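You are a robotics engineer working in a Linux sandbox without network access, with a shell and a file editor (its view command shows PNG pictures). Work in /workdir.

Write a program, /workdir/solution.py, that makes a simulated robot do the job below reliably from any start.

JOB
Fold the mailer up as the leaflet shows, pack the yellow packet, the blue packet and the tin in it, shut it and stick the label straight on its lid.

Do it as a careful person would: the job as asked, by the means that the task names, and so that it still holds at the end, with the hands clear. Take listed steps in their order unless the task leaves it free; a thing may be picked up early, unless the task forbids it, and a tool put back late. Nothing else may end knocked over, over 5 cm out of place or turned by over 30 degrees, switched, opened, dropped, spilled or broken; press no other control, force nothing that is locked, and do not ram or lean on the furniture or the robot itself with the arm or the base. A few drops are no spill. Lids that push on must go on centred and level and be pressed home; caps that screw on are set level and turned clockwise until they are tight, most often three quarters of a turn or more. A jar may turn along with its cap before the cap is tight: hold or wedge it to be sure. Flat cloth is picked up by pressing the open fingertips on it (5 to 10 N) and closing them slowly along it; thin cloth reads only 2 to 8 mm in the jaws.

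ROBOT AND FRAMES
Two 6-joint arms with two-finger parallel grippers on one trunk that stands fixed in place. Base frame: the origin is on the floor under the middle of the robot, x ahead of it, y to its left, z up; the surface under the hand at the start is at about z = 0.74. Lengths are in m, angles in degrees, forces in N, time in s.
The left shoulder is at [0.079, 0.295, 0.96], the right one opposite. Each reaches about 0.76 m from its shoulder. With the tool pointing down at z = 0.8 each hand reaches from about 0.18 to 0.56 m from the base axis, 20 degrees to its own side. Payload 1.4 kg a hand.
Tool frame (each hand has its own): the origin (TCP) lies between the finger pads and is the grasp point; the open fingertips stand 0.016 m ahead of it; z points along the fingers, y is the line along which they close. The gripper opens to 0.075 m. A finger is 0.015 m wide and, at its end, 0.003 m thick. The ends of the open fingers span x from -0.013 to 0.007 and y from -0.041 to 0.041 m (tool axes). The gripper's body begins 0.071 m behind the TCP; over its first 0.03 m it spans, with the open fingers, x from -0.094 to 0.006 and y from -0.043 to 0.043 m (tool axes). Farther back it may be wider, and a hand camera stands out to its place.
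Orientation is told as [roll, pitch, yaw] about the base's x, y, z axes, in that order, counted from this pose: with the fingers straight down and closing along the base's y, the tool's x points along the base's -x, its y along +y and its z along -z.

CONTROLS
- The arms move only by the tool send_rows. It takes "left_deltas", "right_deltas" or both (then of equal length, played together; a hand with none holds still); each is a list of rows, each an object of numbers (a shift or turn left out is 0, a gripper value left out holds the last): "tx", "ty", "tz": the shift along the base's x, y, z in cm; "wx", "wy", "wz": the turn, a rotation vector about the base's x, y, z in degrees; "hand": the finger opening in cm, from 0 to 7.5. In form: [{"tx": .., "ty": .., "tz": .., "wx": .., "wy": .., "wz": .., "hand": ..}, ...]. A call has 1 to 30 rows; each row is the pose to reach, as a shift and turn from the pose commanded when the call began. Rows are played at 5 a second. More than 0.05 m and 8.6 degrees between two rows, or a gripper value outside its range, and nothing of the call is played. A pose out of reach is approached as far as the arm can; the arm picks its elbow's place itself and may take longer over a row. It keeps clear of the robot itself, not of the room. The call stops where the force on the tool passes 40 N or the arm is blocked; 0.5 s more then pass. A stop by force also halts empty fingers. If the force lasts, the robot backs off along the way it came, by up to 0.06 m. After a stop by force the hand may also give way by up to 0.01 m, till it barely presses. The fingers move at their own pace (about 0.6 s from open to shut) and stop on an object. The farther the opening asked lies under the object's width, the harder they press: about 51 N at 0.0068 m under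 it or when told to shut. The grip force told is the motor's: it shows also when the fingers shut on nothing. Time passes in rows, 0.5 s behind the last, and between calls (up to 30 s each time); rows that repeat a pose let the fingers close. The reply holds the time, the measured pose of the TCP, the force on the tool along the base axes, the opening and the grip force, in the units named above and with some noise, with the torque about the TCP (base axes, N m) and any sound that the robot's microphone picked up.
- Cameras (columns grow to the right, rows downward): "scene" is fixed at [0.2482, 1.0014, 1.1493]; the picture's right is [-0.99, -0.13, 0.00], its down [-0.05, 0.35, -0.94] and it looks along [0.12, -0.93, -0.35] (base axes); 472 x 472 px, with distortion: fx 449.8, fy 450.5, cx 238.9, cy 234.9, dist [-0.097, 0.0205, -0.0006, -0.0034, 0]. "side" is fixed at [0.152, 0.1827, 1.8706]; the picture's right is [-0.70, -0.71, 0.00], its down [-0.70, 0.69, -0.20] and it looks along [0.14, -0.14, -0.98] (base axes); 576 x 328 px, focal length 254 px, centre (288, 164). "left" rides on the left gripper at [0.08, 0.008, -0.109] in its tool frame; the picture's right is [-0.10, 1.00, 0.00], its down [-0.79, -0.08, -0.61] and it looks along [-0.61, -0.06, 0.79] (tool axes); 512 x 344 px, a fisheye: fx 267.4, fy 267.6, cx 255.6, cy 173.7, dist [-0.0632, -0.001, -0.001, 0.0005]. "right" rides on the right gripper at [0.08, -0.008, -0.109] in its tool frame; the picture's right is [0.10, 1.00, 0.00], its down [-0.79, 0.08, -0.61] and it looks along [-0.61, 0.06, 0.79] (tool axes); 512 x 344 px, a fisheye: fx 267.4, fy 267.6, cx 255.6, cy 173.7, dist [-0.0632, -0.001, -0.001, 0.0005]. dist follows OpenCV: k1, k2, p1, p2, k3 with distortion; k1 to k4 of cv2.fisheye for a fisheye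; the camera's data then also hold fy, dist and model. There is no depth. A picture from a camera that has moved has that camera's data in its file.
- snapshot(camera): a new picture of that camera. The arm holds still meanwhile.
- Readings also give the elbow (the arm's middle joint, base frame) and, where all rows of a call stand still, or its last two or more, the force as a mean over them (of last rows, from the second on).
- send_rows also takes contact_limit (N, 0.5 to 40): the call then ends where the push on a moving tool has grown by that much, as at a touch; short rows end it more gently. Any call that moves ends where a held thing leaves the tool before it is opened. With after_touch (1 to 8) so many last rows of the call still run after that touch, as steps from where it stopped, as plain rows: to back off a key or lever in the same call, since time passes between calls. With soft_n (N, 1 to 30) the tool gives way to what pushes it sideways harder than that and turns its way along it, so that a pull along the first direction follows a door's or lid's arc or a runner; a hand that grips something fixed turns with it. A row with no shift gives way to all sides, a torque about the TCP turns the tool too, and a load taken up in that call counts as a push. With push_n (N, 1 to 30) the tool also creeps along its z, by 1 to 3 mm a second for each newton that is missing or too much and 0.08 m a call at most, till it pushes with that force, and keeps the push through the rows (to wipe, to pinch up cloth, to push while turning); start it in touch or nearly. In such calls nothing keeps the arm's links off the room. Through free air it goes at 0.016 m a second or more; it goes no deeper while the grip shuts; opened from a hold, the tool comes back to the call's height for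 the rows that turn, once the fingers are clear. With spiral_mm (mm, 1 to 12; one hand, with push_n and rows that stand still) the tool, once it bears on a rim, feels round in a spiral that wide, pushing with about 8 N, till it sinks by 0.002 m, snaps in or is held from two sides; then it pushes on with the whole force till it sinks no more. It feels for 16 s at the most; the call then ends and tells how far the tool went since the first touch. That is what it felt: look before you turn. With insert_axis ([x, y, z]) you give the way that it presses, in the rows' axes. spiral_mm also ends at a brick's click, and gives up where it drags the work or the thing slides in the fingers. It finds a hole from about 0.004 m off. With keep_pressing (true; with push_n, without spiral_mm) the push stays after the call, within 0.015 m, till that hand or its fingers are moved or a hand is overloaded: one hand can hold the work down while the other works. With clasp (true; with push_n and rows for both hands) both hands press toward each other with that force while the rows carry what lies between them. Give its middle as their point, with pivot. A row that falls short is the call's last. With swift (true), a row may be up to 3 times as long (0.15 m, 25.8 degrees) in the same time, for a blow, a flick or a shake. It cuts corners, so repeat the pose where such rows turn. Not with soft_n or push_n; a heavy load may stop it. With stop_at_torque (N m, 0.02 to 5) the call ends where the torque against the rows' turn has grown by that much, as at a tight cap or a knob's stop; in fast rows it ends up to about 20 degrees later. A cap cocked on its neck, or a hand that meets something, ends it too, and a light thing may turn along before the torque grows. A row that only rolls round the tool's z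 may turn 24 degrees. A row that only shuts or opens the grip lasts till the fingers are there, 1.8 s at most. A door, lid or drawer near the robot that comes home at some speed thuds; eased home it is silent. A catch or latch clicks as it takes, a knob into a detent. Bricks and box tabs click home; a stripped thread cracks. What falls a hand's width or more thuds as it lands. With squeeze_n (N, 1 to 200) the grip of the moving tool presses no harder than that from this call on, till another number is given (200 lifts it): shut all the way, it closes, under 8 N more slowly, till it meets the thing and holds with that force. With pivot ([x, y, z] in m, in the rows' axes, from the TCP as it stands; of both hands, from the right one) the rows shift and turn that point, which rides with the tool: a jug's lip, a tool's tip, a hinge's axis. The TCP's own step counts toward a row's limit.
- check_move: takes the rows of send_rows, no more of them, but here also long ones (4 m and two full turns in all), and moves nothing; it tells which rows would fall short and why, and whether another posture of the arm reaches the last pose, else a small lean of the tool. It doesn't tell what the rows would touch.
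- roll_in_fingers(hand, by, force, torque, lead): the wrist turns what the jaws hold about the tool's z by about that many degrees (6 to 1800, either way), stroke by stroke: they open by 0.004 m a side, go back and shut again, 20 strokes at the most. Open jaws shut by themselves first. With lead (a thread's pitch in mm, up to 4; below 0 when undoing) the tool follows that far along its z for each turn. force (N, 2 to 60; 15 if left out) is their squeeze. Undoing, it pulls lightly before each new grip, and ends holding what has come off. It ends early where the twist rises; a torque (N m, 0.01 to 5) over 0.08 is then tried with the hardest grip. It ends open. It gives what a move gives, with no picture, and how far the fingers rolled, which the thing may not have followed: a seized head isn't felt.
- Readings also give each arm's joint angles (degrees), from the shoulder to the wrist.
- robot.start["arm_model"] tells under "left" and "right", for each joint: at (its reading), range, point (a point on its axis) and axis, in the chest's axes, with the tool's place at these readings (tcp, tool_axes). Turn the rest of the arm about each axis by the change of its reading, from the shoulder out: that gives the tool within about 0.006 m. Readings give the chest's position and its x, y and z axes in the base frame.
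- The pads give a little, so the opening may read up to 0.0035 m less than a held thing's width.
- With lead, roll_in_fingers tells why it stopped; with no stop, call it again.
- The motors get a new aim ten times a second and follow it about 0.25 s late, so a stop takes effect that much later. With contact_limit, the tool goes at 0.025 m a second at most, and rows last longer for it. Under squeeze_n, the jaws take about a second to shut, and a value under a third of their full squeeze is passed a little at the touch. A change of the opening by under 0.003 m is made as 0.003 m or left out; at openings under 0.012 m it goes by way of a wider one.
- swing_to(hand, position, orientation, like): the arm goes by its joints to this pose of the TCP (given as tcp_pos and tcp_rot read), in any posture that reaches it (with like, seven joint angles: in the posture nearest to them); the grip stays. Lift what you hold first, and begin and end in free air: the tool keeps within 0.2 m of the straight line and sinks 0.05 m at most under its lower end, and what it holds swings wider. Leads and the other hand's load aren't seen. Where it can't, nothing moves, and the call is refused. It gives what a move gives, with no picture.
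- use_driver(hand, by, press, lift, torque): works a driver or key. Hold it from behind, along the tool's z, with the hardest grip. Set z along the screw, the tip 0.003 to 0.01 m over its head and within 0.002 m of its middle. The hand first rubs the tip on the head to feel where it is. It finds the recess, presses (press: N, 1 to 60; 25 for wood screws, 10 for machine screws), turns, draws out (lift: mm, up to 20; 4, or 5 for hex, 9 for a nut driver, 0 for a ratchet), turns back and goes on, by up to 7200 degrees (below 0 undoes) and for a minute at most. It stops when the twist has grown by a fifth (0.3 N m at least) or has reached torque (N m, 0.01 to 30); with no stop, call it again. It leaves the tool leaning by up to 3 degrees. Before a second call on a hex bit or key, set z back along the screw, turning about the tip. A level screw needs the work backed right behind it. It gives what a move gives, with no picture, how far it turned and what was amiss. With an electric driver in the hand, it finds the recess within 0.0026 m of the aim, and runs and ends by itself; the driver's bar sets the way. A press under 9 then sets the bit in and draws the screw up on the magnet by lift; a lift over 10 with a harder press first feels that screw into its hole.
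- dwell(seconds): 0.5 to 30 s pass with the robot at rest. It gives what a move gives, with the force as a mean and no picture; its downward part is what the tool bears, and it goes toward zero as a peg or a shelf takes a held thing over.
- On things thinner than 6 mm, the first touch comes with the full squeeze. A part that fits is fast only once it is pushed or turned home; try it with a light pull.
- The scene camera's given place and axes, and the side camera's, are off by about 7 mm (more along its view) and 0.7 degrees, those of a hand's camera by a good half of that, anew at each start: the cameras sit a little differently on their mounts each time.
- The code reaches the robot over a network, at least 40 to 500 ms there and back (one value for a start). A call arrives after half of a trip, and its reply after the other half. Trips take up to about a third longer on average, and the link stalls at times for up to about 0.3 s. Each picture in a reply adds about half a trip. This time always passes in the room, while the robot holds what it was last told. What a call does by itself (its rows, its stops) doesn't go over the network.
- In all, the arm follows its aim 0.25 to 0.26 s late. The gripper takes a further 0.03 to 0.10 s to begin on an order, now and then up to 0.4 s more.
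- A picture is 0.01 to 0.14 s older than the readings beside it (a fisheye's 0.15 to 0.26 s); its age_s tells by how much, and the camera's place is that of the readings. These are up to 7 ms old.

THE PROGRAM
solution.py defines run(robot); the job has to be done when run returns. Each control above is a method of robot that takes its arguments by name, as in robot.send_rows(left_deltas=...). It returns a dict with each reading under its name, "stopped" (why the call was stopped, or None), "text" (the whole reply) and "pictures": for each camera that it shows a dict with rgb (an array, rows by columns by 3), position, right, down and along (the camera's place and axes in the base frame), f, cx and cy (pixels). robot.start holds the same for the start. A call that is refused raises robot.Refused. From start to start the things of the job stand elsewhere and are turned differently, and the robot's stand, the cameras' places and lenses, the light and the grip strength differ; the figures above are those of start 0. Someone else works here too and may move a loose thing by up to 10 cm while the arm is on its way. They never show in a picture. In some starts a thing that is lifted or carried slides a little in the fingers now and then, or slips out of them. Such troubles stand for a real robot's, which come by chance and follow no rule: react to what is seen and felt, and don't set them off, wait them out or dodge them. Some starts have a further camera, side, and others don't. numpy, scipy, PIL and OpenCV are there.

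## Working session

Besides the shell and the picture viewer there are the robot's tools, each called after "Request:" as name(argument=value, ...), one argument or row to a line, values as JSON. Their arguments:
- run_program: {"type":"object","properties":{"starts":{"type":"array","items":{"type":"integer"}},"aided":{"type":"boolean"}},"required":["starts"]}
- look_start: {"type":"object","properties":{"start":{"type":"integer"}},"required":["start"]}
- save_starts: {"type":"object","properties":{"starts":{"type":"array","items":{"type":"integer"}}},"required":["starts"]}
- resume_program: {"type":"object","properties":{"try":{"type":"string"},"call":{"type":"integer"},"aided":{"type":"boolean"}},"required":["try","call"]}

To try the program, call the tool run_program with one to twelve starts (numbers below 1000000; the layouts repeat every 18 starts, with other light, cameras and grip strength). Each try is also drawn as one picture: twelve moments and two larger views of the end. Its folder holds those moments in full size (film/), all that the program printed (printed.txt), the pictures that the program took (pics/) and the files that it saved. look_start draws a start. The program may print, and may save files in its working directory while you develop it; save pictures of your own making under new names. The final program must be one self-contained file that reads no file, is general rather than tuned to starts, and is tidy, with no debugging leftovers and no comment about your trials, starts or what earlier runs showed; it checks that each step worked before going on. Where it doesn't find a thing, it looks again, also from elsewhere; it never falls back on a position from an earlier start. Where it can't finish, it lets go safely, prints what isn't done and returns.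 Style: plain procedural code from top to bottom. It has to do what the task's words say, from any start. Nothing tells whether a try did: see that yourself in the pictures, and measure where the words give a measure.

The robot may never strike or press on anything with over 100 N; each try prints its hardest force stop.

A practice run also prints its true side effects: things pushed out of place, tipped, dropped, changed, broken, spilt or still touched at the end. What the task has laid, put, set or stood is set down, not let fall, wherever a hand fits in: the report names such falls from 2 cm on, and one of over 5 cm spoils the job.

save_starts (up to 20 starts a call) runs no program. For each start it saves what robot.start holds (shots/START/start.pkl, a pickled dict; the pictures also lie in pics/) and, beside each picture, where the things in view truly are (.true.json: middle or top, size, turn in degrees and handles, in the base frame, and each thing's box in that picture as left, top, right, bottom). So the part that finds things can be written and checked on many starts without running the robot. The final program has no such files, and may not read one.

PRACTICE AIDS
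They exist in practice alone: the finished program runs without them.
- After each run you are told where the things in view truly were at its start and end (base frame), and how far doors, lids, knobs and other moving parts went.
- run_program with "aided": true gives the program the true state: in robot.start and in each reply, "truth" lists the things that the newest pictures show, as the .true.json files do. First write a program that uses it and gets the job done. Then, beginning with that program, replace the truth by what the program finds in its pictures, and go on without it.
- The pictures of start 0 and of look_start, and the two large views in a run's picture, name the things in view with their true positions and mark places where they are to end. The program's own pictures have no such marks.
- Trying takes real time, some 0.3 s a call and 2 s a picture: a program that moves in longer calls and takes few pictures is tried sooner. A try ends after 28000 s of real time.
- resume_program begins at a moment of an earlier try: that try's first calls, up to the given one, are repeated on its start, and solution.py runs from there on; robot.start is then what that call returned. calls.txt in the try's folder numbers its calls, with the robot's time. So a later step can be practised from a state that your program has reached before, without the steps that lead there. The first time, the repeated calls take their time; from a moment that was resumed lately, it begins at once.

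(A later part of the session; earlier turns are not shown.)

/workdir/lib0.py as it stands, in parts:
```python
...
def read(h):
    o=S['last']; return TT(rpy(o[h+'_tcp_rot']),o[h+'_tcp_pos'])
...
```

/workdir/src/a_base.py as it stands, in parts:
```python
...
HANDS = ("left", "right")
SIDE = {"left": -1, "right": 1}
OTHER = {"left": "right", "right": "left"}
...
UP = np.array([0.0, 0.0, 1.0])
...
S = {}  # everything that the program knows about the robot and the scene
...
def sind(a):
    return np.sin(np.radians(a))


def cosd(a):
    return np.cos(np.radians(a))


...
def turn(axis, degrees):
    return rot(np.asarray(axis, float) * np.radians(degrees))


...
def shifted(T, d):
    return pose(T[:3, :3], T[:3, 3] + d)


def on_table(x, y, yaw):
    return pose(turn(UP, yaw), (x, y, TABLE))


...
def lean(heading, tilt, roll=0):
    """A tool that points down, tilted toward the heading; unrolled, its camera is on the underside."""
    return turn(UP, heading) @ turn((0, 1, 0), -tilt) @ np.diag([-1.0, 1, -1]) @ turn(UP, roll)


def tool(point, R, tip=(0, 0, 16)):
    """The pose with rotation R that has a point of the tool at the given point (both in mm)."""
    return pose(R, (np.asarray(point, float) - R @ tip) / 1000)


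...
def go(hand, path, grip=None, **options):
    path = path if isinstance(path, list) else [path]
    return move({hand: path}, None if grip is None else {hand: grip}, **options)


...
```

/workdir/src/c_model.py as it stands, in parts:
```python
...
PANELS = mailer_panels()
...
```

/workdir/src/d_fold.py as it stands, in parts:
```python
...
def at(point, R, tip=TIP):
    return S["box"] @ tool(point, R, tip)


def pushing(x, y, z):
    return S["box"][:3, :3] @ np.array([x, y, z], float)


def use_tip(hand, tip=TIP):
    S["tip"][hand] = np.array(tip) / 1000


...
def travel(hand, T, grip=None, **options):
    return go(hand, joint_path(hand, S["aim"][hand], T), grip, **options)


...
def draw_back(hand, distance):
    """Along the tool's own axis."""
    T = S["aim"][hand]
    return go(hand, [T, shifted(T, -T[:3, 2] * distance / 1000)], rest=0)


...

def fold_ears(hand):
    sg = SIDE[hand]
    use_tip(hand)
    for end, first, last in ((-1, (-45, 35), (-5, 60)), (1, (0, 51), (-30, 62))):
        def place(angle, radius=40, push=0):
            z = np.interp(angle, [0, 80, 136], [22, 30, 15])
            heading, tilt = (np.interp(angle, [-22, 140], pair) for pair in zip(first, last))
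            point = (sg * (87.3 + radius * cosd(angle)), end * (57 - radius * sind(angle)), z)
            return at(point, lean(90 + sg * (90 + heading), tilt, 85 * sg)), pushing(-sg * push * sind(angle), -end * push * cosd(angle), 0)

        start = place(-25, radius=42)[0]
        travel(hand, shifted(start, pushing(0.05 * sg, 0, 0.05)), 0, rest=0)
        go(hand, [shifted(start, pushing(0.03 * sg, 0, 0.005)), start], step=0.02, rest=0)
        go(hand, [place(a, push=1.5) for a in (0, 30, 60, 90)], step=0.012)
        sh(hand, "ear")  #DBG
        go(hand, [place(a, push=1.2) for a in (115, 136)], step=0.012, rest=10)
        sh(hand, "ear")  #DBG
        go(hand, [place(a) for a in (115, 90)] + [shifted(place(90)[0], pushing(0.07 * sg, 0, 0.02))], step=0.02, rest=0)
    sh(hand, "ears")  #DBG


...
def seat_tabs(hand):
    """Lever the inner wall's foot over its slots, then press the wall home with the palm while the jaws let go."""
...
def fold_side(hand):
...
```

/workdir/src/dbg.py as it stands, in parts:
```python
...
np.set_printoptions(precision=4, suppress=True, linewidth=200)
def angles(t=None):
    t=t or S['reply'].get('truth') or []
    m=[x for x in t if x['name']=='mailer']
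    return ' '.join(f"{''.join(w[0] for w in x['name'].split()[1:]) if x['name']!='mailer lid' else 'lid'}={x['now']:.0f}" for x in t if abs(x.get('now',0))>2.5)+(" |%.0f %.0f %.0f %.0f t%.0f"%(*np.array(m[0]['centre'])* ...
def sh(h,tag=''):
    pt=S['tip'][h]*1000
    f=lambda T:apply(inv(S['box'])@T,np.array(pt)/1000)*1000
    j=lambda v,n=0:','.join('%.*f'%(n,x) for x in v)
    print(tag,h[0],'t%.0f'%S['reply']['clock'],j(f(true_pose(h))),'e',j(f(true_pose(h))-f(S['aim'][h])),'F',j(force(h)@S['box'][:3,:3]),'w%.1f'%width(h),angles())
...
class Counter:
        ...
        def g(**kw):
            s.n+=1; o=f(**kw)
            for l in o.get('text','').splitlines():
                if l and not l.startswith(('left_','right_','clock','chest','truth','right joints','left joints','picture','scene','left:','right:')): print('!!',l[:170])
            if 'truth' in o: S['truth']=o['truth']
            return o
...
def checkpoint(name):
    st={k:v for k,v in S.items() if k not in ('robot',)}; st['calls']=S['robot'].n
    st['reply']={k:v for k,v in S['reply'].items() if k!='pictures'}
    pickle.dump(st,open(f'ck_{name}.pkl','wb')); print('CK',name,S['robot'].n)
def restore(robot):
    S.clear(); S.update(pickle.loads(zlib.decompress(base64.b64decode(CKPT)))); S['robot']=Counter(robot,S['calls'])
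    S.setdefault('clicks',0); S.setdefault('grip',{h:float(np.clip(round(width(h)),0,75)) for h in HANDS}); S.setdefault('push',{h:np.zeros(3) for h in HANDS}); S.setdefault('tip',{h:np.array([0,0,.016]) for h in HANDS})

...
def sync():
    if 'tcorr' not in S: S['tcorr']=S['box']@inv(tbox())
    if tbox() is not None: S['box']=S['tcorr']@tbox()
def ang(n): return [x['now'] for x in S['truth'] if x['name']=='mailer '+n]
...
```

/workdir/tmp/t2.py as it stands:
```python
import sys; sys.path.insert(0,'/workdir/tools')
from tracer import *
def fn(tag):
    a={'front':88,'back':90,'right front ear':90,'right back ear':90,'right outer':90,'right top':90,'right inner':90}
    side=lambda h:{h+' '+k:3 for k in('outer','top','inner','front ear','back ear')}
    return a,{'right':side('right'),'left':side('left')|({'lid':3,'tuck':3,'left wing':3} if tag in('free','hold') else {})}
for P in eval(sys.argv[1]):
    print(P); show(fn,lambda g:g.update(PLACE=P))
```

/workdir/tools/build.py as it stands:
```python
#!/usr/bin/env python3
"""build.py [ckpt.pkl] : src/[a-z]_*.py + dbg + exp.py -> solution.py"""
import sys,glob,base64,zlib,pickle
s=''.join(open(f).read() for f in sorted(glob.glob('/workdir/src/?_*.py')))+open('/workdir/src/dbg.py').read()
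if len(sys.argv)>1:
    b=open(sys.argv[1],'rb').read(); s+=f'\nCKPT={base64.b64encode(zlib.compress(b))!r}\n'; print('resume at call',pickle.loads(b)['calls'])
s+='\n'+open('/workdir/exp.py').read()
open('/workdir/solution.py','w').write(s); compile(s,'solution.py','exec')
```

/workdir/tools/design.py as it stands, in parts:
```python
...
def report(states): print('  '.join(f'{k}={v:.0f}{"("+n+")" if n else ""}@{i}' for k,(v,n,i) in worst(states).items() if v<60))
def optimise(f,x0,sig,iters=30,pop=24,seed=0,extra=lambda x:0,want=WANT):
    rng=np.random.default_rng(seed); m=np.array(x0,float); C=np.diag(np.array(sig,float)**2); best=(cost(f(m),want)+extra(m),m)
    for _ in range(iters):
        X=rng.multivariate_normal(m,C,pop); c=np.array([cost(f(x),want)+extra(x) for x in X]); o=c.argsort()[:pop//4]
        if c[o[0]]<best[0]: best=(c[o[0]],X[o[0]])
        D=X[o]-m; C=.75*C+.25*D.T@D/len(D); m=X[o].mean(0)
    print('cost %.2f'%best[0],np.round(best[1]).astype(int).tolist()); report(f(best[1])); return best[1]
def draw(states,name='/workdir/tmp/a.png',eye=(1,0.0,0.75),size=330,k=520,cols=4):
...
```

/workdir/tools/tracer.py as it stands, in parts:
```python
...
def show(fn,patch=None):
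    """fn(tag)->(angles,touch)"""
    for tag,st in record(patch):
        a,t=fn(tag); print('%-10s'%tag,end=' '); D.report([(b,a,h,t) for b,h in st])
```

```bash
cd /workdir
grep CK runs/050_start5/printed.txt; cat > tmp/d6.py <<'E'
import sys; sys.path.insert(0,'/workdir/tools')
from design import *
end=int(sys.argv[1])
def astride(hand,tilt,back=0): return turn((1,0,0),back)@lean(90+90*SIDE[hand],tilt,90*SIDE[hand])
ANG=[-20,10,45,80,110,140,168]
def states(x,hands=('right','left')):
    out=[]
    for hand in hands:
        sg=SIDE[hand]; box=on_table(.405,.16,-82) if sg>0 else on_table(.403,.116,-83)
        if sg>0: hold=(box@tool((-45,-56,52),lean(0,38),(0,0,0)),3) if end<0 else (box@tool((-62,54,158),lean(0,30,180)),3)
        else: hold=(box@tool((87.5,10,36),astride('right',0,35)),9)
        for a in ANG:
            h,t,z,ro=(np.interp(a,[-20,80,168],x[3*i:3*i+3]) for i in range(4))
            r=x[12]
            p=(sg*(87.35+r*cosd(a)+5*sind(a)),end*(54-r*sind(a)+5*cosd(a)),z)
            T=box@tool(p,lean(90+sg*(90+h),t,ro*sg))
            A={'front':88,'back':90 if end>0 or sg<0 else 76}
            if sg<0: A.update({'right '+k:90 for k in('front ear','back ear','outer','top','inner')})
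            me=hand+(' front ear' if end<0 else ' back ear'); A[me]=max(a,0)
            if end>0: A[hand+' front ear']=90
            ot={k:3 for k in PANELS}
            out.append((box,A,{hand:(T,0),OTHER[hand]:hold},{hand:{me:1},OTHER[hand]:ot}))
    return out
x0={-1:[-45,-20,20, 35,50,50, 25,35,40, 85,85,85,38],1:[0,-15,-50,51,58,50,22,35,45,85,85,85,38]}[end]
def extra(x): return sum(max(0,z-50)**2+max(0,15-z)**2 for z in x[6:9])*.01+(x[12]-39)**2*.01+1e-5*sum(np.diff(x[3*i:3*i+3])@np.diff(x[3*i:3*i+3]) for i in (0,1,3))
x=optimise(states,x0,[15]*3+[10]*3+[6]*3+[20]*3+[1],iters=25,pop=24,extra=extra)
for h in HANDS: report(states(x,(h,)))
draw(states(x,('right',))[::2],name='/workdir/tmp/e%d.png'%end,eye=(-.3,-1,.9))
E
(timeout 500 python3 tmp/d6.py -1 > tmp/o1.txt 2>&1 &) ; timeout 500 python3 tmp/d6.py 1; sleep 3; cat tmp/o1.txt
```

```text
CK swap 180
CK ears 190
CK rolled 204
CK seated 209
cost 1.51 [-10, -23, -83, 68, 39, 44, 38, 51, 56, 71, 141, 80, 39]
r card=7(front)@5  r table=27@0  r joint=10(q6)@4  l card=7(front)@12  l table=27@7  l joint=20(q5)@7  hands=12@13
l card=7(front)@5  l table=27@0  l joint=20(q5)@0  hands=12@6
r card=7(front)@5  r table=27@0  r joint=10(q6)@4  l joint=29(q6)@0
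cost 0.76 [-23, -55, -5, 26, 55, 62, 34, 28, 44, 80, 58, 88, 41]
r card=5(front)@6  r table=36@3  r joint=39(q5)@6  l card=5(front)@13  l table=36@10  l plate=38@7  l joint=12(q3)@10  hands=58@6
l card=5(front)@6  l table=36@3  l plate=38@0  l joint=12(q3)@3
r card=5(front)@6  r table=36@3  r joint=39(q5)@6  l joint=39(q3)@0  hands=58@6
```

```bash
cd /workdir; sed -i 's/hold=(box@tool((87.5,10,36),astride(.right.,0,35)),9)/hold=(box@tool((87.5,HY,48),astride("right",0,HB)),9)/; s/^ANG=/HY,HB=-5,20\nANG=/' tmp/d6.py
python3 - <<'E'
s=open('/workdir/tmp/d6.py').read()
s=s.replace("x0={-1:[-45,-20,20, 35,50,50, 25,35,40, 85,85,85,38],1:[0,-15,-50,51,58,50,22,35,45,85,85,85,38]}[end]","x0={-1:[-30,-35,-5, 35,52,60, 30,30,40, 85,85,85,40],1:[0,-20,-55,58,52,50,30,42,48,85,85,85,39]}[end]\nW=dict(WANT,hands=55,card=9)")
s=s.replace("extra=extra)","extra=extra,want=W,seed=int(sys.argv[2]))").replace("1e-5*sum","4e-5*sum").replace("iters=25","iters=30")
open('/workdir/tmp/d6.py','w').write(s)
E
(timeout 500 python3 tmp/d6.py -1 1 > tmp/o1.txt 2>&1 &) ; timeout 500 python3 tmp/d6.py 1 1; sleep 3; cat tmp/o1.txt
```

```text
cost 2.20 [1, -10, -92, 60, 57, 45, 23, 49, 53, 72, 118, 56, 37]
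r card=5(right front ear)@5  r table=23@3  r joint=18(far)@0  l card=4(left front ear)@12  l table=23@10  l joint=22(q3)@12  hands=18@13
l card=4(left front ear)@5  l table=23@3  l joint=22(q3)@5  r joint=50(far)@0  hands=18@6
r card=5(right front ear)@5  r table=23@3  r joint=18(far)@0  l joint=29(q6)@0
cost 0.71 [-17, -52, -5, 30, 51, 61, 40, 29, 51, 51, 61, 85, 40]
r card=5(front)@6  r table=46@3  r joint=40(q5)@6  l card=5(left back ear)@13  l table=46@10  l plate=41@7  l joint=16(q3)@10  hands=57@6
l card=5(left back ear)@6  l table=46@3  l plate=41@0  l joint=16(q3)@3  r joint=50(far)@0
r card=5(front)@6  r table=46@3  r joint=40(q5)@6  l joint=39(q3)@0  hands=57@6
```

```bash
cd /workdir; python3 - <<'E'
s=open('/workdir/tmp/d6.py').read()
s=s.replace("T=box@tool(p,lean(90+sg*(90+h),t,ro*sg))","R=lean(90+sg*(90+h),t,ro*sg); w=np.interp(a,[80,168],[0,np.clip(x[13],0,75)]); T=box@tool(p,R,(0,FS*sg*w/2,16))")
s=s.replace("{hand:(T,0),","{hand:(T,w),")
s=s.replace("x0={-1:","FS=int(sys.argv[3]); x1=eval(sys.argv[4])\nx0={-1:").replace("optimise(states,x0,[15]*3+[10]*3+[6]*3+[20]*3+[1]","optimise(states,x1,[12]*3+[8]*3+[6]*3+[15]*3+[1,12]").replace("iters=30","iters=22")
open('/workdir/tmp/d6.py','w').write(s)
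E
python3 -c "
import sys; sys.path.insert(0,'tools')
from design import *
for r in (0,85,180): print(r,lean(180,55,r).T.round(2).tolist())"
(timeout 500 python3 tmp/d6.py 1 1 -1 "[0,-15,-25, 55,50,42, 28,40,48, 60,30,10,39,45]" > tmp/o1.txt 2>&1 &) ; timeout 500 python3 tmp/d6.py 1 1 1 "[0,-15,-25, 52,45,42, 30,42,48, 110,140,160,39,45]"; sleep 3; cat tmp/o1.txt
```

```text
0 [[0.57, -0.0, -0.82], [-0.0, -1.0, 0.0], [-0.82, 0.0, -0.57]]
85 [[0.05, -1.0, -0.07], [-0.57, -0.09, 0.82], [-0.82, 0.0, -0.57]]
180 [[-0.57, -0.0, 0.82], [0.0, 1.0, 0.0], [-0.82, 0.0, -0.57]]
cost 4.13 [-16, -7, -35, 49, 45, 58, 20, 14, 39, 108, 105, 102, 38, 31]
r card=-1(back)@6  r table=16@6  r joint=32(q6)@6  l card=-1(back)@13  l table=16@13  l joint=29(q6)@0
l card=-1(back)@6  l table=16@6  l joint=34(q3)@6  r joint=50(far)@0
r card=-1(back)@6  r table=16@6  r joint=32(q6)@6  l joint=29(q6)@0
cost 1.04 [-14, -43, -53, 65, 57, 60, 44, 56, 53, 67, 46, -3, 37, 26]
r card=6(right front ear)@4  r table=24@6  r joint=35(q5)@0  l card=6(left front ear)@11  l table=24@13  l joint=20(q3)@12  hands=44@13
l card=6(left front ear)@4  l table=24@6  l joint=20(q3)@5  r joint=50(far)@0  hands=44@6
r card=6(right front ear)@4  r table=24@6  r joint=35(q5)@0  l joint=29(q6)@0
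```

```bash
cd /workdir; python3 - <<'E'
s=open('src/d_fold.py').read()
a=s.index('def fold_ears'); b=s.index('def astride')
s=s[:a]+'''# For an ear at -20, 80 and 165 degrees: the tool's heading, tilt and roll, the fingertip's height and the opening.
EAR_PUSH = {-1: ((-25, -45, -3), (32, 50, 60), (55, 62, 85), (36, 34, 46), (0, 0, 0)),
            1: ((-12, -42, -52), (62, 57, 60), (65, 45, 0), (38, 53, 51), (0, 0, 24))}


def fold_ear(hand, end):
    """Turn an ear in, and on against its wall, so that it springs back no farther than square."""
    sg = SIDE[hand]
    use_tip(hand)

    def place(angle, push=0):
        heading, tilt, roll, z, opening = (np.interp(angle, (-20, 80, 165), row) for row in EAR_PUSH[end])
        along, across = np.array([sg * cosd(angle), -end * sind(angle), 0]), np.array([sg * sind(angle), end * cosd(angle), 0])
        point = np.array([87.3 * sg, 54 * end, z]) + 37 * along + 5 * across
        return at(point, lean(90 + sg * (90 + heading), tilt, roll * sg), (0, -sg * opening / 2, 16)), pushing(*(-push * across)), opening

    start = place(-28)[0]
    travel(hand, shifted(start, pushing(0.06 * sg, 0, 0.03)), 0, rest=0)
    go(hand, [shifted(start, pushing(0.03 * sg, 0, 0)), start], step=0.02, rest=0)
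    go(hand, [place(a, 1.5) for a in (0, 30, 60, 80, 110, 140, 165)], step=0.012, rest=8)
    sh(hand, "ear")  #DBG
    go(hand, [place(a) for a in (140, 110, 80)], step=0.012, rest=0)
    draw_back(hand, 70)
    sh(hand, "ears")  #DBG


'''+s[b:]
open('src/d_fold.py','w').write(s)
s=open('src/dbg.py').read()
s=s.replace("for x in t if abs(x.get('now',0))>2.5)","for x in t if abs(x.get('now',0))>2.5 and not any(k in x['name'] for k in MUTE))")
s=s.replace("def angles(","MUTE=[]\ndef angles(")
open('src/dbg.py','w').write(s)
E
cat > exp.py <<'E'
PLACE=(.403,.116,-83)
def run(robot):
    restore(robot); robot=S['robot']; sync(); MUTE.extend(['right'])
    go('right',S['aim']['right'],30); go('right',at((87.5,-5,48),astride('right',0,20))); go('right',S['aim']['right'],0); sh('right','hold')
    go('right',(S['aim']['right'],-4*UP)); sync()
    fold_ear('left',-1); sync(); fold_ear('left',1); sync(); checkpoint('ears')
    fold_side('left'); checkpoint('rolled')
    go('right',S['aim']['right'],40); draw_back('right',60); go('right',shifted(S['aim']['right'],(0,-.08,0)));  sh('right','free'); sync()
    print('clicks',seat_tabs('left')); sh('left','seated'); checkpoint('seated')
E
python3 tools/build.py runs/050_start5/ck_swap.pkl; python3 tools/dry.py; python3 tmp/t2.py "[(.403,.116,-83)]" | head -8
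```

```text
resume at call 180
limits: 0 [] [] {'left': 13, 'right': 43}
(0.403, 0.116, -83)
hold       l joint=14(q4)@0  r card=-3(lid)@2  r joint=49(far)@2
ear        l card=2(left wing)@29  l table=47@29  l plate=21@13  l joint=14(q4)@0  r card=-3(lid)@0  r joint=49(far)@0
ears       l card=3(left wing)@0  l table=48@0  l plate=12@10  l joint=14(q3)@10  r card=-3(lid)@0  r joint=49(far)@0
ear        l card=5(left wing)@27  l table=22@30  l plate=24@0  l joint=19(q3)@0  r card=-3(lid)@0  r joint=49(far)@0  hands=47@30
ears       l card=5(left wing)@2  l table=23@0  l plate=44@10  l joint=20(q3)@1  r card=-3(lid)@0  r joint=49(far)@0  hands=59@0
tilted     l card=46(front)@0  l plate=49@0  l joint=18(q4)@18  r card=-3(lid)@18  r joint=49(far)@0
under      l table=30@2  l joint=20(q4)@0  r card=-3(right wing)@5  r joint=49(far)@6
```

```bash
cd /workdir; python3 - <<'E'
s=open('src/d_fold.py').read()
s=s.replace('''    go(hand, [place(a) for a in (140, 110, 80)], step=0.012, rest=0)
    draw_back(hand, 70)
''','''    go(hand, [place(a) for a in (140, 110, 80)], step=0.012, rest=0)
    go(hand, shifted(place(80)[0], pushing(0.07 * sg, 0, 0.015)), rest=0)
''')
open('src/d_fold.py','w').write(s)
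E
sed -i 's/(87.5,-5,48)/(87.5,-14,48)/' exp.py; python3 tools/build.py runs/050_start5/ck_swap.pkl; python3 tmp/t2.py "[(.403,.116,-83)]" | head -6
```

```text
resume at call 180
(0.403, 0.116, -83)
hold       l joint=14(q4)@0  r card=4(right wing)@2  r joint=51(q4)@2
ear        l card=2(left wing)@29  l table=47@29  l plate=21@13  l joint=14(q4)@0  r card=4(right wing)@0  r joint=51(q4)@0
ears       l card=3(left wing)@0  l table=48@0  l plate=45@9  l joint=19(q3)@5  r card=4(right wing)@0  r joint=51(q4)@0
ear        l card=5(left wing)@27  l table=22@30  l plate=55@0  l joint=20(q3)@28  r card=4(right wing)@0  r joint=51(q4)@0  hands=47@30
ears       l card=5(left wing)@2  l table=23@0  l joint=20(q3)@1  r card=4(right wing)@0  r joint=51(q4)@0  hands=58@0
```

Request:
resume_program(
  try="050_start5",
  call=180,
  aided=true,
)

```text
start 5: the program ran to its end; ended at 534 s after 37 calls; force stops 0; side effects: none; picture: runs/051_start5/film.png
truly, at the start (base frame, m): mailer middle [0.397, -0.002, 0.741], turned 6.0 degrees; packet middle [0.563, 0.312, 0.748], turned 127.0 degrees; mailer inside top [0.397, 0.002, 0.743], turned 6.0 degrees; packet middle [0.331, 0.41, 0.748], turned 55.0 degrees; tin middle [0.487, 0.504, 0.748], turned 121.0 degrees; label middle [0.266, -0.317, 0.815], turned -97.0 degrees; label feeder middle [0.304, -0.322, 0.777], turned -97.0 degrees; mailer tuck flap middle [0.369, 0.261, 0.741], turned to -0.0 degrees (shut 90.0, open 0.0); mailer left lid wing middle [0.272, 0.164, 0.741], turned to 0.0 degrees (shut 90.0, open 0.0); mailer lid middle [0.378, 0.176, 0.741], turned to -0.0 degrees (shut 90.0, open 0.0); mailer left back ear middle [0.277, 0.074, 0.741], turned to 0.0 degrees (shut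 90.0, open 0.0); mailer back wall middle [0.388, 0.088, 0.741], turned to -0.0 degrees (shut 90.0, open 0.0); mailer right lid wing middle [0.484, 0.187, 0.741], turned to 0.0 degrees (shut 90.0, open 0.0); mailer right back ear middle [0.499, 0.098, 0.741], turned to 0.0 degrees (shut 90.0, open 0.0); mailer left outer wall middle [0.27, -0.016, 0.741], turned to -0.0 degrees (shut 90.0, open 0.0); mailer left front ear middle [0.296, -0.103, 0.741], turned to -0.0 degrees (shut 90.0, open 0.0)
truly, at the end (base frame, m): mailer middle [0.401, 0.124, 0.741], turned -80.0 degrees; packet middle [0.563, 0.312, 0.748], turned 127.0 degrees; mailer inside top [0.405, 0.125, 0.743], turned -80.0 degrees; packet middle [0.32, 0.433, 0.748], turned 40.0 degrees; tin middle [0.487, 0.504, 0.748], turned 121.0 degrees; label middle [0.266, -0.317, 0.815], turned -97.0 degrees; mailer left back ear middle [0.415, 0.216, 0.777], turned to 88.1 degrees (shut 90.0, open 0.0); mailer left outer wall middle [0.378, 0.25, 0.742], turned to 0.2 degrees (shut 90.0, open 0.0); mailer left front ear middle [0.334, 0.224, 0.777], turned to 16.0 degrees (shut 90.0, open 0.0); mailer left wall top middle [0.371, 0.289, 0.743], turned to 24.9 degrees (shut 90.0, open 0.0); mailer back wall middle [0.455, 0.134, 0.778], turned to 89.5 degrees (shut 90.0, open 0.0); mailer right wall top middle [0.417, 0.038, 0.815], turned to 87.9 degrees (shut 90.0, open 0.0); mailer left lid wing middle [0.437, 0.239, 0.866], turned to -1.1 degrees (shut 90.0, open 0.0); mailer front wall middle [0.348, 0.114, 0.778], turned to 89.3 degrees (shut 90.0, open 0.0); mailer right front ear middle [0.387, 0.033, 0.777], turned to 89.5 degrees (shut 90.0, open 0.0); mailer left inner wall middle [0.365, 0.324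, 0.759], turned to -0.7 degrees (shut 90.0, open 0.0)
truly, parts that move: mailer tuck flap turns from 90 (shut) to 0 (open) degrees: -0 at the start, -0 to 0.8 on the way, 0.8 at the end; mailer left lid wing turns from 90 (shut) to 0 (open) degrees: 0 at the start, -1.2 to 0.4 on the way, -1.1 at the end; mailer lid turns from 90 (shut) to 0 (open) degrees: -0 at the start, -0 to 3.3 on the way, 0.2 at the end; mailer left back ear turns from 90 (shut) to 0 (open) degrees: 0 at the start, -0.7 to 162.7 on the way, 88.1 at the end; mailer back wall turns from 90 (shut) to 0 (open) degrees: -0 at the start, -0 to 89.5 on the way, 89.5 at the end; mailer right lid wing turns from 90 (shut) to 0 (open) degrees: 0 at the start, -1.2 to 0 on the way, -1.1 at the end; mailer right back ear turns from 90 (shut) to 0 (open) degrees: 0 at the start, 0 to 90 on the way, 89.5 at the end; mailer left outer wall turns from 90 (shut) to 0 (open) degrees: -0 at the start, -0 to 2.7 on the way, 0.2 at the end
hold r t456 86,-13,49 e -1,1,1 F -0,-1,0 w8.8 fw=88 bw=89 |400 126 742 -82 t0
ear l t468 -63,-47,37 e -10,-8,-9 F -5,-1,-0 w0.0 lfe=46 fw=91 |421 108 742 -86 t0
ears l t472 -171,-19,46 e -2,-0,-3 F 1,-1,-2 w0.0 lfe=22 fw=91 |413 120 742 -84 t0
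ear l t483 -43,34,51 e -0,2,0 F -1,-2,1 w23.9 lbe=163 bw=89 lfe=22 |414 115 742 -84 t0
!! stopped in row 8 (left hand): the held thing left the tool; the commanded pose is now the measured one
#DBG stop left stopped in row 8 (left hand): the held thing left the tool; the commanded pose is now the measured one []
#DBG stop right stopped in row 8 (left hand): the held thing left the tool; the commanded pose is now the measured one []
ears l t489 -170,19,69 e -1,1,1 F 3,-2,0 w0.0 lbe=89 |409 121 742 -83 t0
CK ears 195
tilted r t495 86,-16,48 e 2,4,0 F -1,1,0 w8.8 fw=91 bw=90 |406 120 756 -82 t9
under l t499 -225,-26,15 e 0,-2,-1 F -1,1,-1 w0.0 liw=10 lwt=11 fw=91 low=3 |404 120 742 -82 t0
raised l t501 -199,-25,72 e -2,-1,-4 F -2,0,-2 w0.0 liw=12 lwt=51 fw=91 lfe=22 |405 121 742 -82 t0
raised l t504 -80,-26,127 e 2,-2,-0 F -1,1,-0 w0.0 fw=91 lfe=22 lbe=89 |404 121 741 -82 t0
roll 12 l t506 -98,-23,109 e 4,-4,0 F -0,-0,-0 w74.7 lfe=22 fw=91 lbe=89 |404 121 741 -82 t0
roll 35 l t507 -81,-22,105 e 4,-4,-0 F 0,3,-1 w74.7 lfe=22 lbe=89 fw=91 |404 121 741 -82 t0
roll 60 l t509 -71,-24,91 e 1,-5,-2 F -0,2,-0 w74.7 lfe=22 lbe=89 fw=91 |404 121 741 -82 t0
roll 90 l t510 -70,-30,66 e -3,-8,-6 F -2,-1,1 w74.7 lfe=22 lbe=89 fw=91 |404 121 741 -82 t0
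roll 115 l t511 -70,-29,49 e -2,-5,-4 F -1,-0,0 w67.8 lfe=22 lbe=89 fw=91 |404 121 741 -82 t0
roll 140 l t513 -75,-29,37 e -0,-5,-2 F -0,-1,-1 w47.6 lfe=22 lbe=89 fw=91 |404 121 741 -82 t0
roll 160 l t514 -83,-27,33 e -0,-3,-2 F 0,1,0 w29.6 lfe=21 lbe=89 fw=91 |404 121 741 -82 t0
roll 176 l t516 -88,-25,36 e -0,-1,-1 F 1,1,0 w15.6 lfe=20 lbe=89 fw=91 lwt=25 |404 121 741 -82 t0
CK rolled 209
free r t521 164,-49,102 e 0,1,-2 F -1,2,-0 w39.8 lfe=20 lbe=89 fw=90 lwt=25 bw=90 |404 121 741 -82 t0
levered l t525 -93,17,25 e 0,0,1 F -1,-1,0 w15.6 lbe=89 lfe=20 lwt=25 bw=90 fw=90 |404 121 741 -82 t0
hooked l t528 -83,-53,69 e -6,-14,-12 F -0,1,13 w15.6 lbe=88 lfe=12 lwt=25 fw=90 bw=90 |404 126 742 -79 t0
home l t531 -100,-56,68 e -12,-15,-16 F -0,-1,17 w23.9 lbe=88 lfe=8 lwt=25 fw=89 bw=90 |402 125 741 -80 t0
clicks 0
seated l t534 -91,16,24 e -3,-1,-1 F -0,0,-1 w24.1 lbe=88 lfe=16 lwt=25 bw=90 fw=89 |401 124 741 -80 t0
CK seated 217
```

```bash
cd /workdir; python3 - <<'E'
s=open('src/d_fold.py').read()
s=s.replace("((-25, -45, -3), (32, 50, 60), (55, 62, 85), (36, 34, 46), (0, 0, 0))","((-45, -22, -3), (35, 51, 60), (85, 85, 85), (22, 30, 36), (0, 0, 0))")
s=s.replace("travel(hand, shifted(start, pushing(0.06 * sg, 0, 0.03)), 0, rest=0)","travel(hand, shifted(start, pushing(0.055 * sg, 0, 0.04)), 0, rest=0)")
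s=s.replace('''    go(hand, [place(a) for a in (140, 110, 80)], step=0.012, rest=0)
''','''    go(hand, [place(a) for a in (140, 110, 80)], step=0.012, rest=0)
''')
open('src/d_fold.py','w').write(s)
E
python3 - <<'E'
s=open('/workdir/exp.py').read()
s=s.replace("fold_side('left');","if min(ang('left front ear')+ang('left back ear'))<80: return\n    fold_side('left');")
open('/workdir/exp.py','w').write(s)
E
python3 tools/build.py runs/050_start5/ck_swap.pkl; sed -i 's/^    fold_side/    fold_side/' exp.py; python3 - <<'E'
import sys; sys.path.insert(0,'/workdir/tools')
from tracer import *
def fn(tag):
    a={'front':88,'back':90,'right front ear':90,'right back ear':90,'right outer':90,'right top':90,'right inner':90}
    side=lambda h:{h+' '+k:3 for k in('outer','top','inner','front ear','back ear')}
    return a,{'right':side('right'),'left':side('left')}
show(fn,lambda g:g.update(ang=lambda n:[0]))
E
```

```text
resume at call 180
hold       l joint=14(q4)@0  r card=4(right wing)@2  r joint=51(q4)@2
ear        l card=-6(left wing)@28  l table=37@30  l plate=13@17  l joint=14(q4)@0  r card=4(right wing)@0  r joint=51(q4)@0
ears       l card=-6(left wing)@1  l table=40@0  l joint=32(q5)@0  r card=4(right wing)@0  r joint=51(q4)@0
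ear        l card=5(left wing)@21  l table=22@24  l joint=20(q3)@22  r card=4(right wing)@0  r joint=51(q4)@0  hands=47@24
ears       l card=5(left wing)@2  l table=23@0  l joint=20(q3)@1  r card=4(right wing)@0  r joint=51(q4)@0  hands=58@0
```

Request:
resume_program(
  try="050_start5",
  call=180,
  aided=true,
)

```text
start 5: the program crashed; ended at 488 s after 14 calls; force stops 0; side effects: refill right side is still touched; refill right inner is still touched; picture: runs/052_start5/film.png
truly, at the start (base frame, m): mailer middle [0.397, -0.002, 0.741], turned 6.0 degrees; packet middle [0.563, 0.312, 0.748], turned 127.0 degrees; mailer inside top [0.397, 0.002, 0.743], turned 6.0 degrees; packet middle [0.331, 0.41, 0.748], turned 55.0 degrees; tin middle [0.487, 0.504, 0.748], turned 121.0 degrees; label middle [0.266, -0.317, 0.815], turned -97.0 degrees; label feeder middle [0.304, -0.322, 0.777], turned -97.0 degrees; mailer tuck flap middle [0.369, 0.261, 0.741], turned to -0.0 degrees (shut 90.0, open 0.0); mailer left lid wing middle [0.272, 0.164, 0.741], turned to 0.0 degrees (shut 90.0, open 0.0); mailer lid middle [0.378, 0.176, 0.741], turned to -0.0 degrees (shut 90.0, open 0.0); mailer left back ear middle [0.277, 0.074, 0.741], turned to 0.0 degrees (shut 90.0, open 0.0); mailer back wall middle [0.388, 0.088, 0.741], turned to -0.0 degrees (shut 90.0, open 0.0); mailer right lid wing middle [0.484, 0.187, 0.741], turned to 0.0 degrees (shut 90.0, open 0.0); mailer right back ear middle [0.499, 0.098, 0.741], turned to 0.0 degrees (shut 90.0, open 0.0); mailer left outer wall middle [0.27, -0.016, 0.741], turned to -0.0 degrees (shut 90.0, open 0.0); mailer left front ear middle [0.296, -0.103, 0.741], turned to -0.0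 degrees (shut 90.0, open 0.0)
truly, at the end (base frame, m): mailer middle [0.405, 0.121, 0.742], turned -82.0 degrees; packet middle [0.563, 0.312, 0.748], turned 127.0 degrees; mailer inside top [0.409, 0.122, 0.743], turned -82.0 degrees; packet middle [0.32, 0.433, 0.748], turned 40.0 degrees; tin middle [0.487, 0.504, 0.748], turned 121.0 degrees; label middle [0.266, -0.317, 0.815], turned -97.0 degrees; mailer right wall top middle [0.417, 0.035, 0.815], turned to 88.7 degrees (shut 90.0, open 0.0); mailer right front ear middle [0.387, 0.031, 0.777], turned to 89.6 degrees (shut 90.0, open 0.0); mailer right inner wall middle [0.417, 0.038, 0.779], turned to 91.7 degrees (shut 90.0, open 0.0); mailer right outer wall middle [0.418, 0.032, 0.778], turned to 90.1 degrees (shut 90.0, open 0.0); mailer left wall top middle [0.383, 0.287, 0.742], turned to 0.8 degrees (shut 90.0, open 0.0); mailer left inner wall middle [0.377, 0.326, 0.742], turned to 0.5 degrees (shut 90.0, open 0.0); mailer left outer wall middle [0.388, 0.248, 0.742], turned to 0.0 degrees (shut 90.0, open 0.0); mailer left lid wing middle [0.446, 0.235, 0.866], turned to 0.9 degrees (shut 90.0, open 0.0); mailer front wall middle [0.351, 0.114, 0.778], turned to 88.4 degrees (shut 90.0, open 0.0); mailer left back ear middle [0.424, 0.21, 0.777], turned to 95.3 degrees (shut 90.0, open 0.0)
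truly, parts that move: mailer tuck flap turns from 90 (shut) to 0 (open) degrees: -0 at the start, -0 to -0 on the way, -0 at the end; mailer left lid wing turns from 90 (shut) to 0 (open) degrees: 0 at the start, 0 to 0.9 on the way, 0.9 at the end; mailer lid turns from 90 (shut) to 0 (open) degrees: -0 at the start, -0.3 to 1 on the way, -0.3 at the end; mailer left back ear turns from 90 (shut) to 0 (open) degrees: 0 at the start, -0.7 to 172 on the way, 95.3 at the end; mailer back wall turns from 90 (shut) to 0 (open) degrees: -0 at the start, -0 to 89.3 on the way, 89.3 at the end; mailer right lid wing turns from 90 (shut) to 0 (open) degrees: 0 at the start, -1.2 to 0 on the way, -1.1 at the end; mailer right back ear turns from 90 (shut) to 0 (open) degrees: 0 at the start, 0 to 89.9 on the way, 89.6 at the end; mailer left outer wall turns from 90 (shut) to 0 (open) degrees: -0 at the start, -0 to 0.1 on the way, 0 at the end
hold r t456 86,-13,49 e -1,1,1 F -0,-1,0 w8.8 fw=88 bw=89 |400 126 742 -82 t0
!! left hand out of reach, approached as far as the arm can: row 4 (row 4: the arm would meet the robot's body; short by 0.012 m and 0.0 degrees)
#DBG stop left None ["row 4 (row 4: the arm would meet the robot's body; short by 0.012 m and 0.0 degrees)"]
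ear l t470 -51,-39,37 e 2,1,1 F -1,1,0 w0.0 lfe=172 fw=88 |406 121 741 -82 t0
ears l t473 -168,-19,44 e 1,-0,-1 F -1,-0,-1 w0.0 lfe=96 fw=88 |406 121 741 -82 t0
ear l t484 -39,35,54 e 5,3,3 F -1,-1,1 w23.8 lbe=172 bw=89 lfe=96 |404 121 741 -82 t0
ears l t488 -167,19,71 e 1,1,3 F 1,-1,-2 w0.0 fw=88 |405 121 742 -82 t0
CK ears 194
Traceback (most recent call last):
  File "solution.py", line 921, in run
    if min(ang('left front ear')+ang('left back ear'))<80: return
       ~~~^^^^^^^^^^^^^^^^^^^^^^^^^^^^^^^^^^^^^^^^^^^^
ValueError: min() iterable argument is empty
```

```bash
cd /workdir; sed -i 's/((-45, -22, -3), (35, 51, 60)/((-34, -20, -3), (38, 51, 60)/; s/(0, 30, 60, 80, 110, 140, 165)/(0, 30, 60, 80, 110, 140, 160)/' src/d_fold.py
cat > exp.py <<'E'
def run(robot):
    restore(robot); robot=S['robot']; sync(); MUTE.extend(['right'])
    fold_side('left'); checkpoint('rolled')
    go('right',S['aim']['right'],40); draw_back('right',60); go('right',shifted(S['aim']['right'],(0,-.08,0)));  sh('right','free'); sync()
    print('clicks',seat_tabs('left')); sh('left','seated'); checkpoint('seated')
E
python3 tools/build.py runs/052_start5/ck_ears.pkl
```

```text
resume at call 194
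```

Request:
resume_program(
  try="052_start5",
  call=194,
  aided=true,
)

```text
start 5: the program ran to its end; ended at 535 s after 23 calls; force stops 0; side effects: none; picture: runs/053_start5/film.png
truly, at the start (base frame, m): mailer middle [0.397, -0.002, 0.741], turned 6.0 degrees; packet middle [0.563, 0.312, 0.748], turned 127.0 degrees; mailer inside top [0.397, 0.002, 0.743], turned 6.0 degrees; packet middle [0.331, 0.41, 0.748], turned 55.0 degrees; tin middle [0.487, 0.504, 0.748], turned 121.0 degrees; label middle [0.266, -0.317, 0.815], turned -97.0 degrees; label feeder middle [0.304, -0.322, 0.777], turned -97.0 degrees; mailer tuck flap middle [0.369, 0.261, 0.741], turned to -0.0 degrees (shut 90.0, open 0.0); mailer left lid wing middle [0.272, 0.164, 0.741], turned to 0.0 degrees (shut 90.0, open 0.0); mailer lid middle [0.378, 0.176, 0.741], turned to -0.0 degrees (shut 90.0, open 0.0); mailer left back ear middle [0.277, 0.074, 0.741], turned to 0.0 degrees (shut 90.0, open 0.0); mailer back wall middle [0.388, 0.088, 0.741], turned to -0.0 degrees (shut 90.0, open 0.0); mailer right lid wing middle [0.484, 0.187, 0.741], turned to 0.0 degrees (shut 90.0, open 0.0); mailer right back ear middle [0.499, 0.098, 0.741], turned to 0.0 degrees (shut 90.0, open 0.0); mailer left outer wall middle [0.27, -0.016, 0.741], turned to -0.0 degrees (shut 90.0, open 0.0); mailer left front ear middle [0.296, -0.103, 0.741], turned to -0.0 degrees (shut 90.0, open 0.0)
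truly, at the end (base frame, m): mailer middle [0.396, 0.123, 0.741], turned -85.0 degrees; packet middle [0.563, 0.312, 0.748], turned 127.0 degrees; mailer inside top [0.4, 0.123, 0.743], turned -85.0 degrees; packet middle [0.32, 0.433, 0.748], turned 40.0 degrees; tin middle [0.487, 0.504, 0.748], turned 121.0 degrees; label middle [0.266, -0.317, 0.815], turned -97.0 degrees; mailer left inner wall middle [0.389, 0.206, 0.779], turned to 92.9 degrees (shut 90.0, open 0.0); mailer left outer wall middle [0.388, 0.213, 0.778], turned to 89.6 degrees (shut 90.0, open 0.0); mailer left back ear middle [0.419, 0.212, 0.777], turned to 89.5 degrees (shut 90.0, open 0.0); mailer left wall top middle [0.388, 0.21, 0.815], turned to 86.9 degrees (shut 90.0, open 0.0); mailer left front ear middle [0.358, 0.207, 0.777], turned to 89.5 degrees (shut 90.0, open 0.0); mailer back wall middle [0.45, 0.127, 0.778], turned to 89.4 degrees (shut 90.0, open 0.0); mailer right wall top middle [0.403, 0.035, 0.815], turned to 87.6 degrees (shut 90.0, open 0.0); mailer left lid wing middle [0.442, 0.233, 0.866], turned to 0.8 degrees (shut 90.0, open 0.0); mailer front wall middle [0.341, 0.118, 0.778], turned to 89.2 degrees (shut 90.0, open 0.0); mailer right lid wing middle [0.46, 0.021, 0.866], turned to -1.1 degrees (shut 90.0, open 0.0)
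truly, parts that move: mailer tuck flap turns from 90 (shut) to 0 (open) degrees: -0 at the start, -0 to -0 on the way, -0 at the end; mailer left lid wing turns from 90 (shut) to 0 (open) degrees: 0 at the start, 0 to 0.9 on the way, 0.8 at the end; mailer lid turns from 90 (shut) to 0 (open) degrees: -0 at the start, -0.3 to 1 on the way, -0.3 at the end; mailer left back ear turns from 90 (shut) to 0 (open) degrees: 0 at the start, -0.7 to 172 on the way, 89.5 at the end; mailer back wall turns from 90 (shut) to 0 (open) degrees: -0 at the start, -0 to 89.4 on the way, 89.4 at the end; mailer right lid wing turns from 90 (shut) to 0 (open) degrees: 0 at the start, -1.2 to 0 on the way, -1.1 at the end; mailer right back ear turns from 90 (shut) to 0 (open) degrees: 0 at the start, 0 to 89.9 on the way, 89.5 at the end; mailer left outer wall turns from 90 (shut) to 0 (open) degrees: -0 at the start, -0 to 90.5 on the way, 89.6 at the end
tilted r t494 86,-15,49 e 2,3,1 F -2,3,1 w8.8 fw=88 bw=89 |405 120 756 -82 t9
under l t498 -220,-24,16 e 5,0,0 F -1,0,-1 w0.0 liw=5 lwt=6 fw=88 low=10 |403 120 741 -82 t0
raised l t500 -193,-24,78 e 4,-0,2 F -2,1,-1 w0.0 liw=8 lwt=9 fw=88 low=32 |403 120 741 -82 t0
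raised l t503 -79,-25,128 e 3,-1,1 F -2,2,-0 w0.0 liw=8 lwt=9 fw=88 |403 120 741 -82 t0
roll 12 l t505 -95,-21,113 e 7,-2,4 F 0,2,1 w74.7 liw=12 lwt=13 lfe=96 low=90 |403 120 741 -82 t0
roll 35 l t506 -80,-21,107 e 4,-2,2 F -1,1,1 w74.6 liw=14 lwt=29 lfe=96 low=90 |403 120 741 -82 t0
roll 60 l t508 -67,-22,93 e 4,-2,1 F 1,2,0 w74.6 liw=14 lwt=51 lfe=96 low=90 |403 120 741 -82 t0
roll 90 l t510 -63,-25,73 e 4,-3,1 F -1,-3,1 w74.7 liw=13 lwt=79 lfe=96 low=90 lbe=95 |403 120 741 -82 t0
roll 115 l t511 -65,-26,53 e 4,-3,0 F -1,0,3 w67.7 liw=15 lfe=96 lwt=98 low=90 lbe=95 |403 120 741 -82 t0
roll 140 l t512 -70,-25,40 e 5,-1,2 F 1,-1,4 w47.8 lfe=95 liw=34 lwt=99 low=90 lbe=95 |403 119 741 -82 t0
roll 160 l t514 -78,-24,36 e 5,-0,1 F 1,1,1 w29.6 lfe=94 liw=54 low=90 lwt=99 lbe=94 |403 118 741 -82 t0
!! stopped in row 1 (left hand): the held thing left the tool; the commanded pose is now the measured one
#DBG stop left stopped in row 1 (left hand): the held thing left the tool; the commanded pose is now the measured one []
#DBG stop right stopped in row 1 (left hand): the held thing left the tool; the commanded pose is now the measured one []
roll 176 l t517 -88,-25,36 e 0,-1,-1 F 2,2,1 w16.0 lfe=90 liw=110 low=90 lwt=69 lbe=90 |404 120 742 -82 t0
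CK rolled 209
free r t522 165,-51,100 e 1,-2,-4 F -1,2,-0 w39.8 lfe=90 liw=110 low=90 lwt=69 lbe=90 fw=88 |404 120 741 -82 t0
levered l t526 -90,19,26 e 3,2,2 F -1,-1,1 w13.8 low=90 liw=111 lbe=90 lfe=90 lwt=69 bw=89 fw=88 |412 118 742 -77 t0
!! heard: click, click
hooked l t529 -75,-41,78 e 2,-2,-4 F -0,0,14 w14.1 low=90 liw=100 lbe=90 lfe=90 lwt=80 bw=89 fw=89 |412 118 741 -77 t0
home l t532 -92,-47,75 e -5,-7,-9 F 0,3,17 w23.1 low=90 liw=93 lbe=90 lfe=90 lwt=87 bw=89 |400 113 765 -84 t15
clicks 2
seated l t535 -86,19,25 e 1,2,0 F -1,-0,-1 w22.5 liw=93 low=90 lbe=90 lwt=87 lfe=90 bw=89 fw=89 |396 123 741 -85 t0
CK seated 217
```

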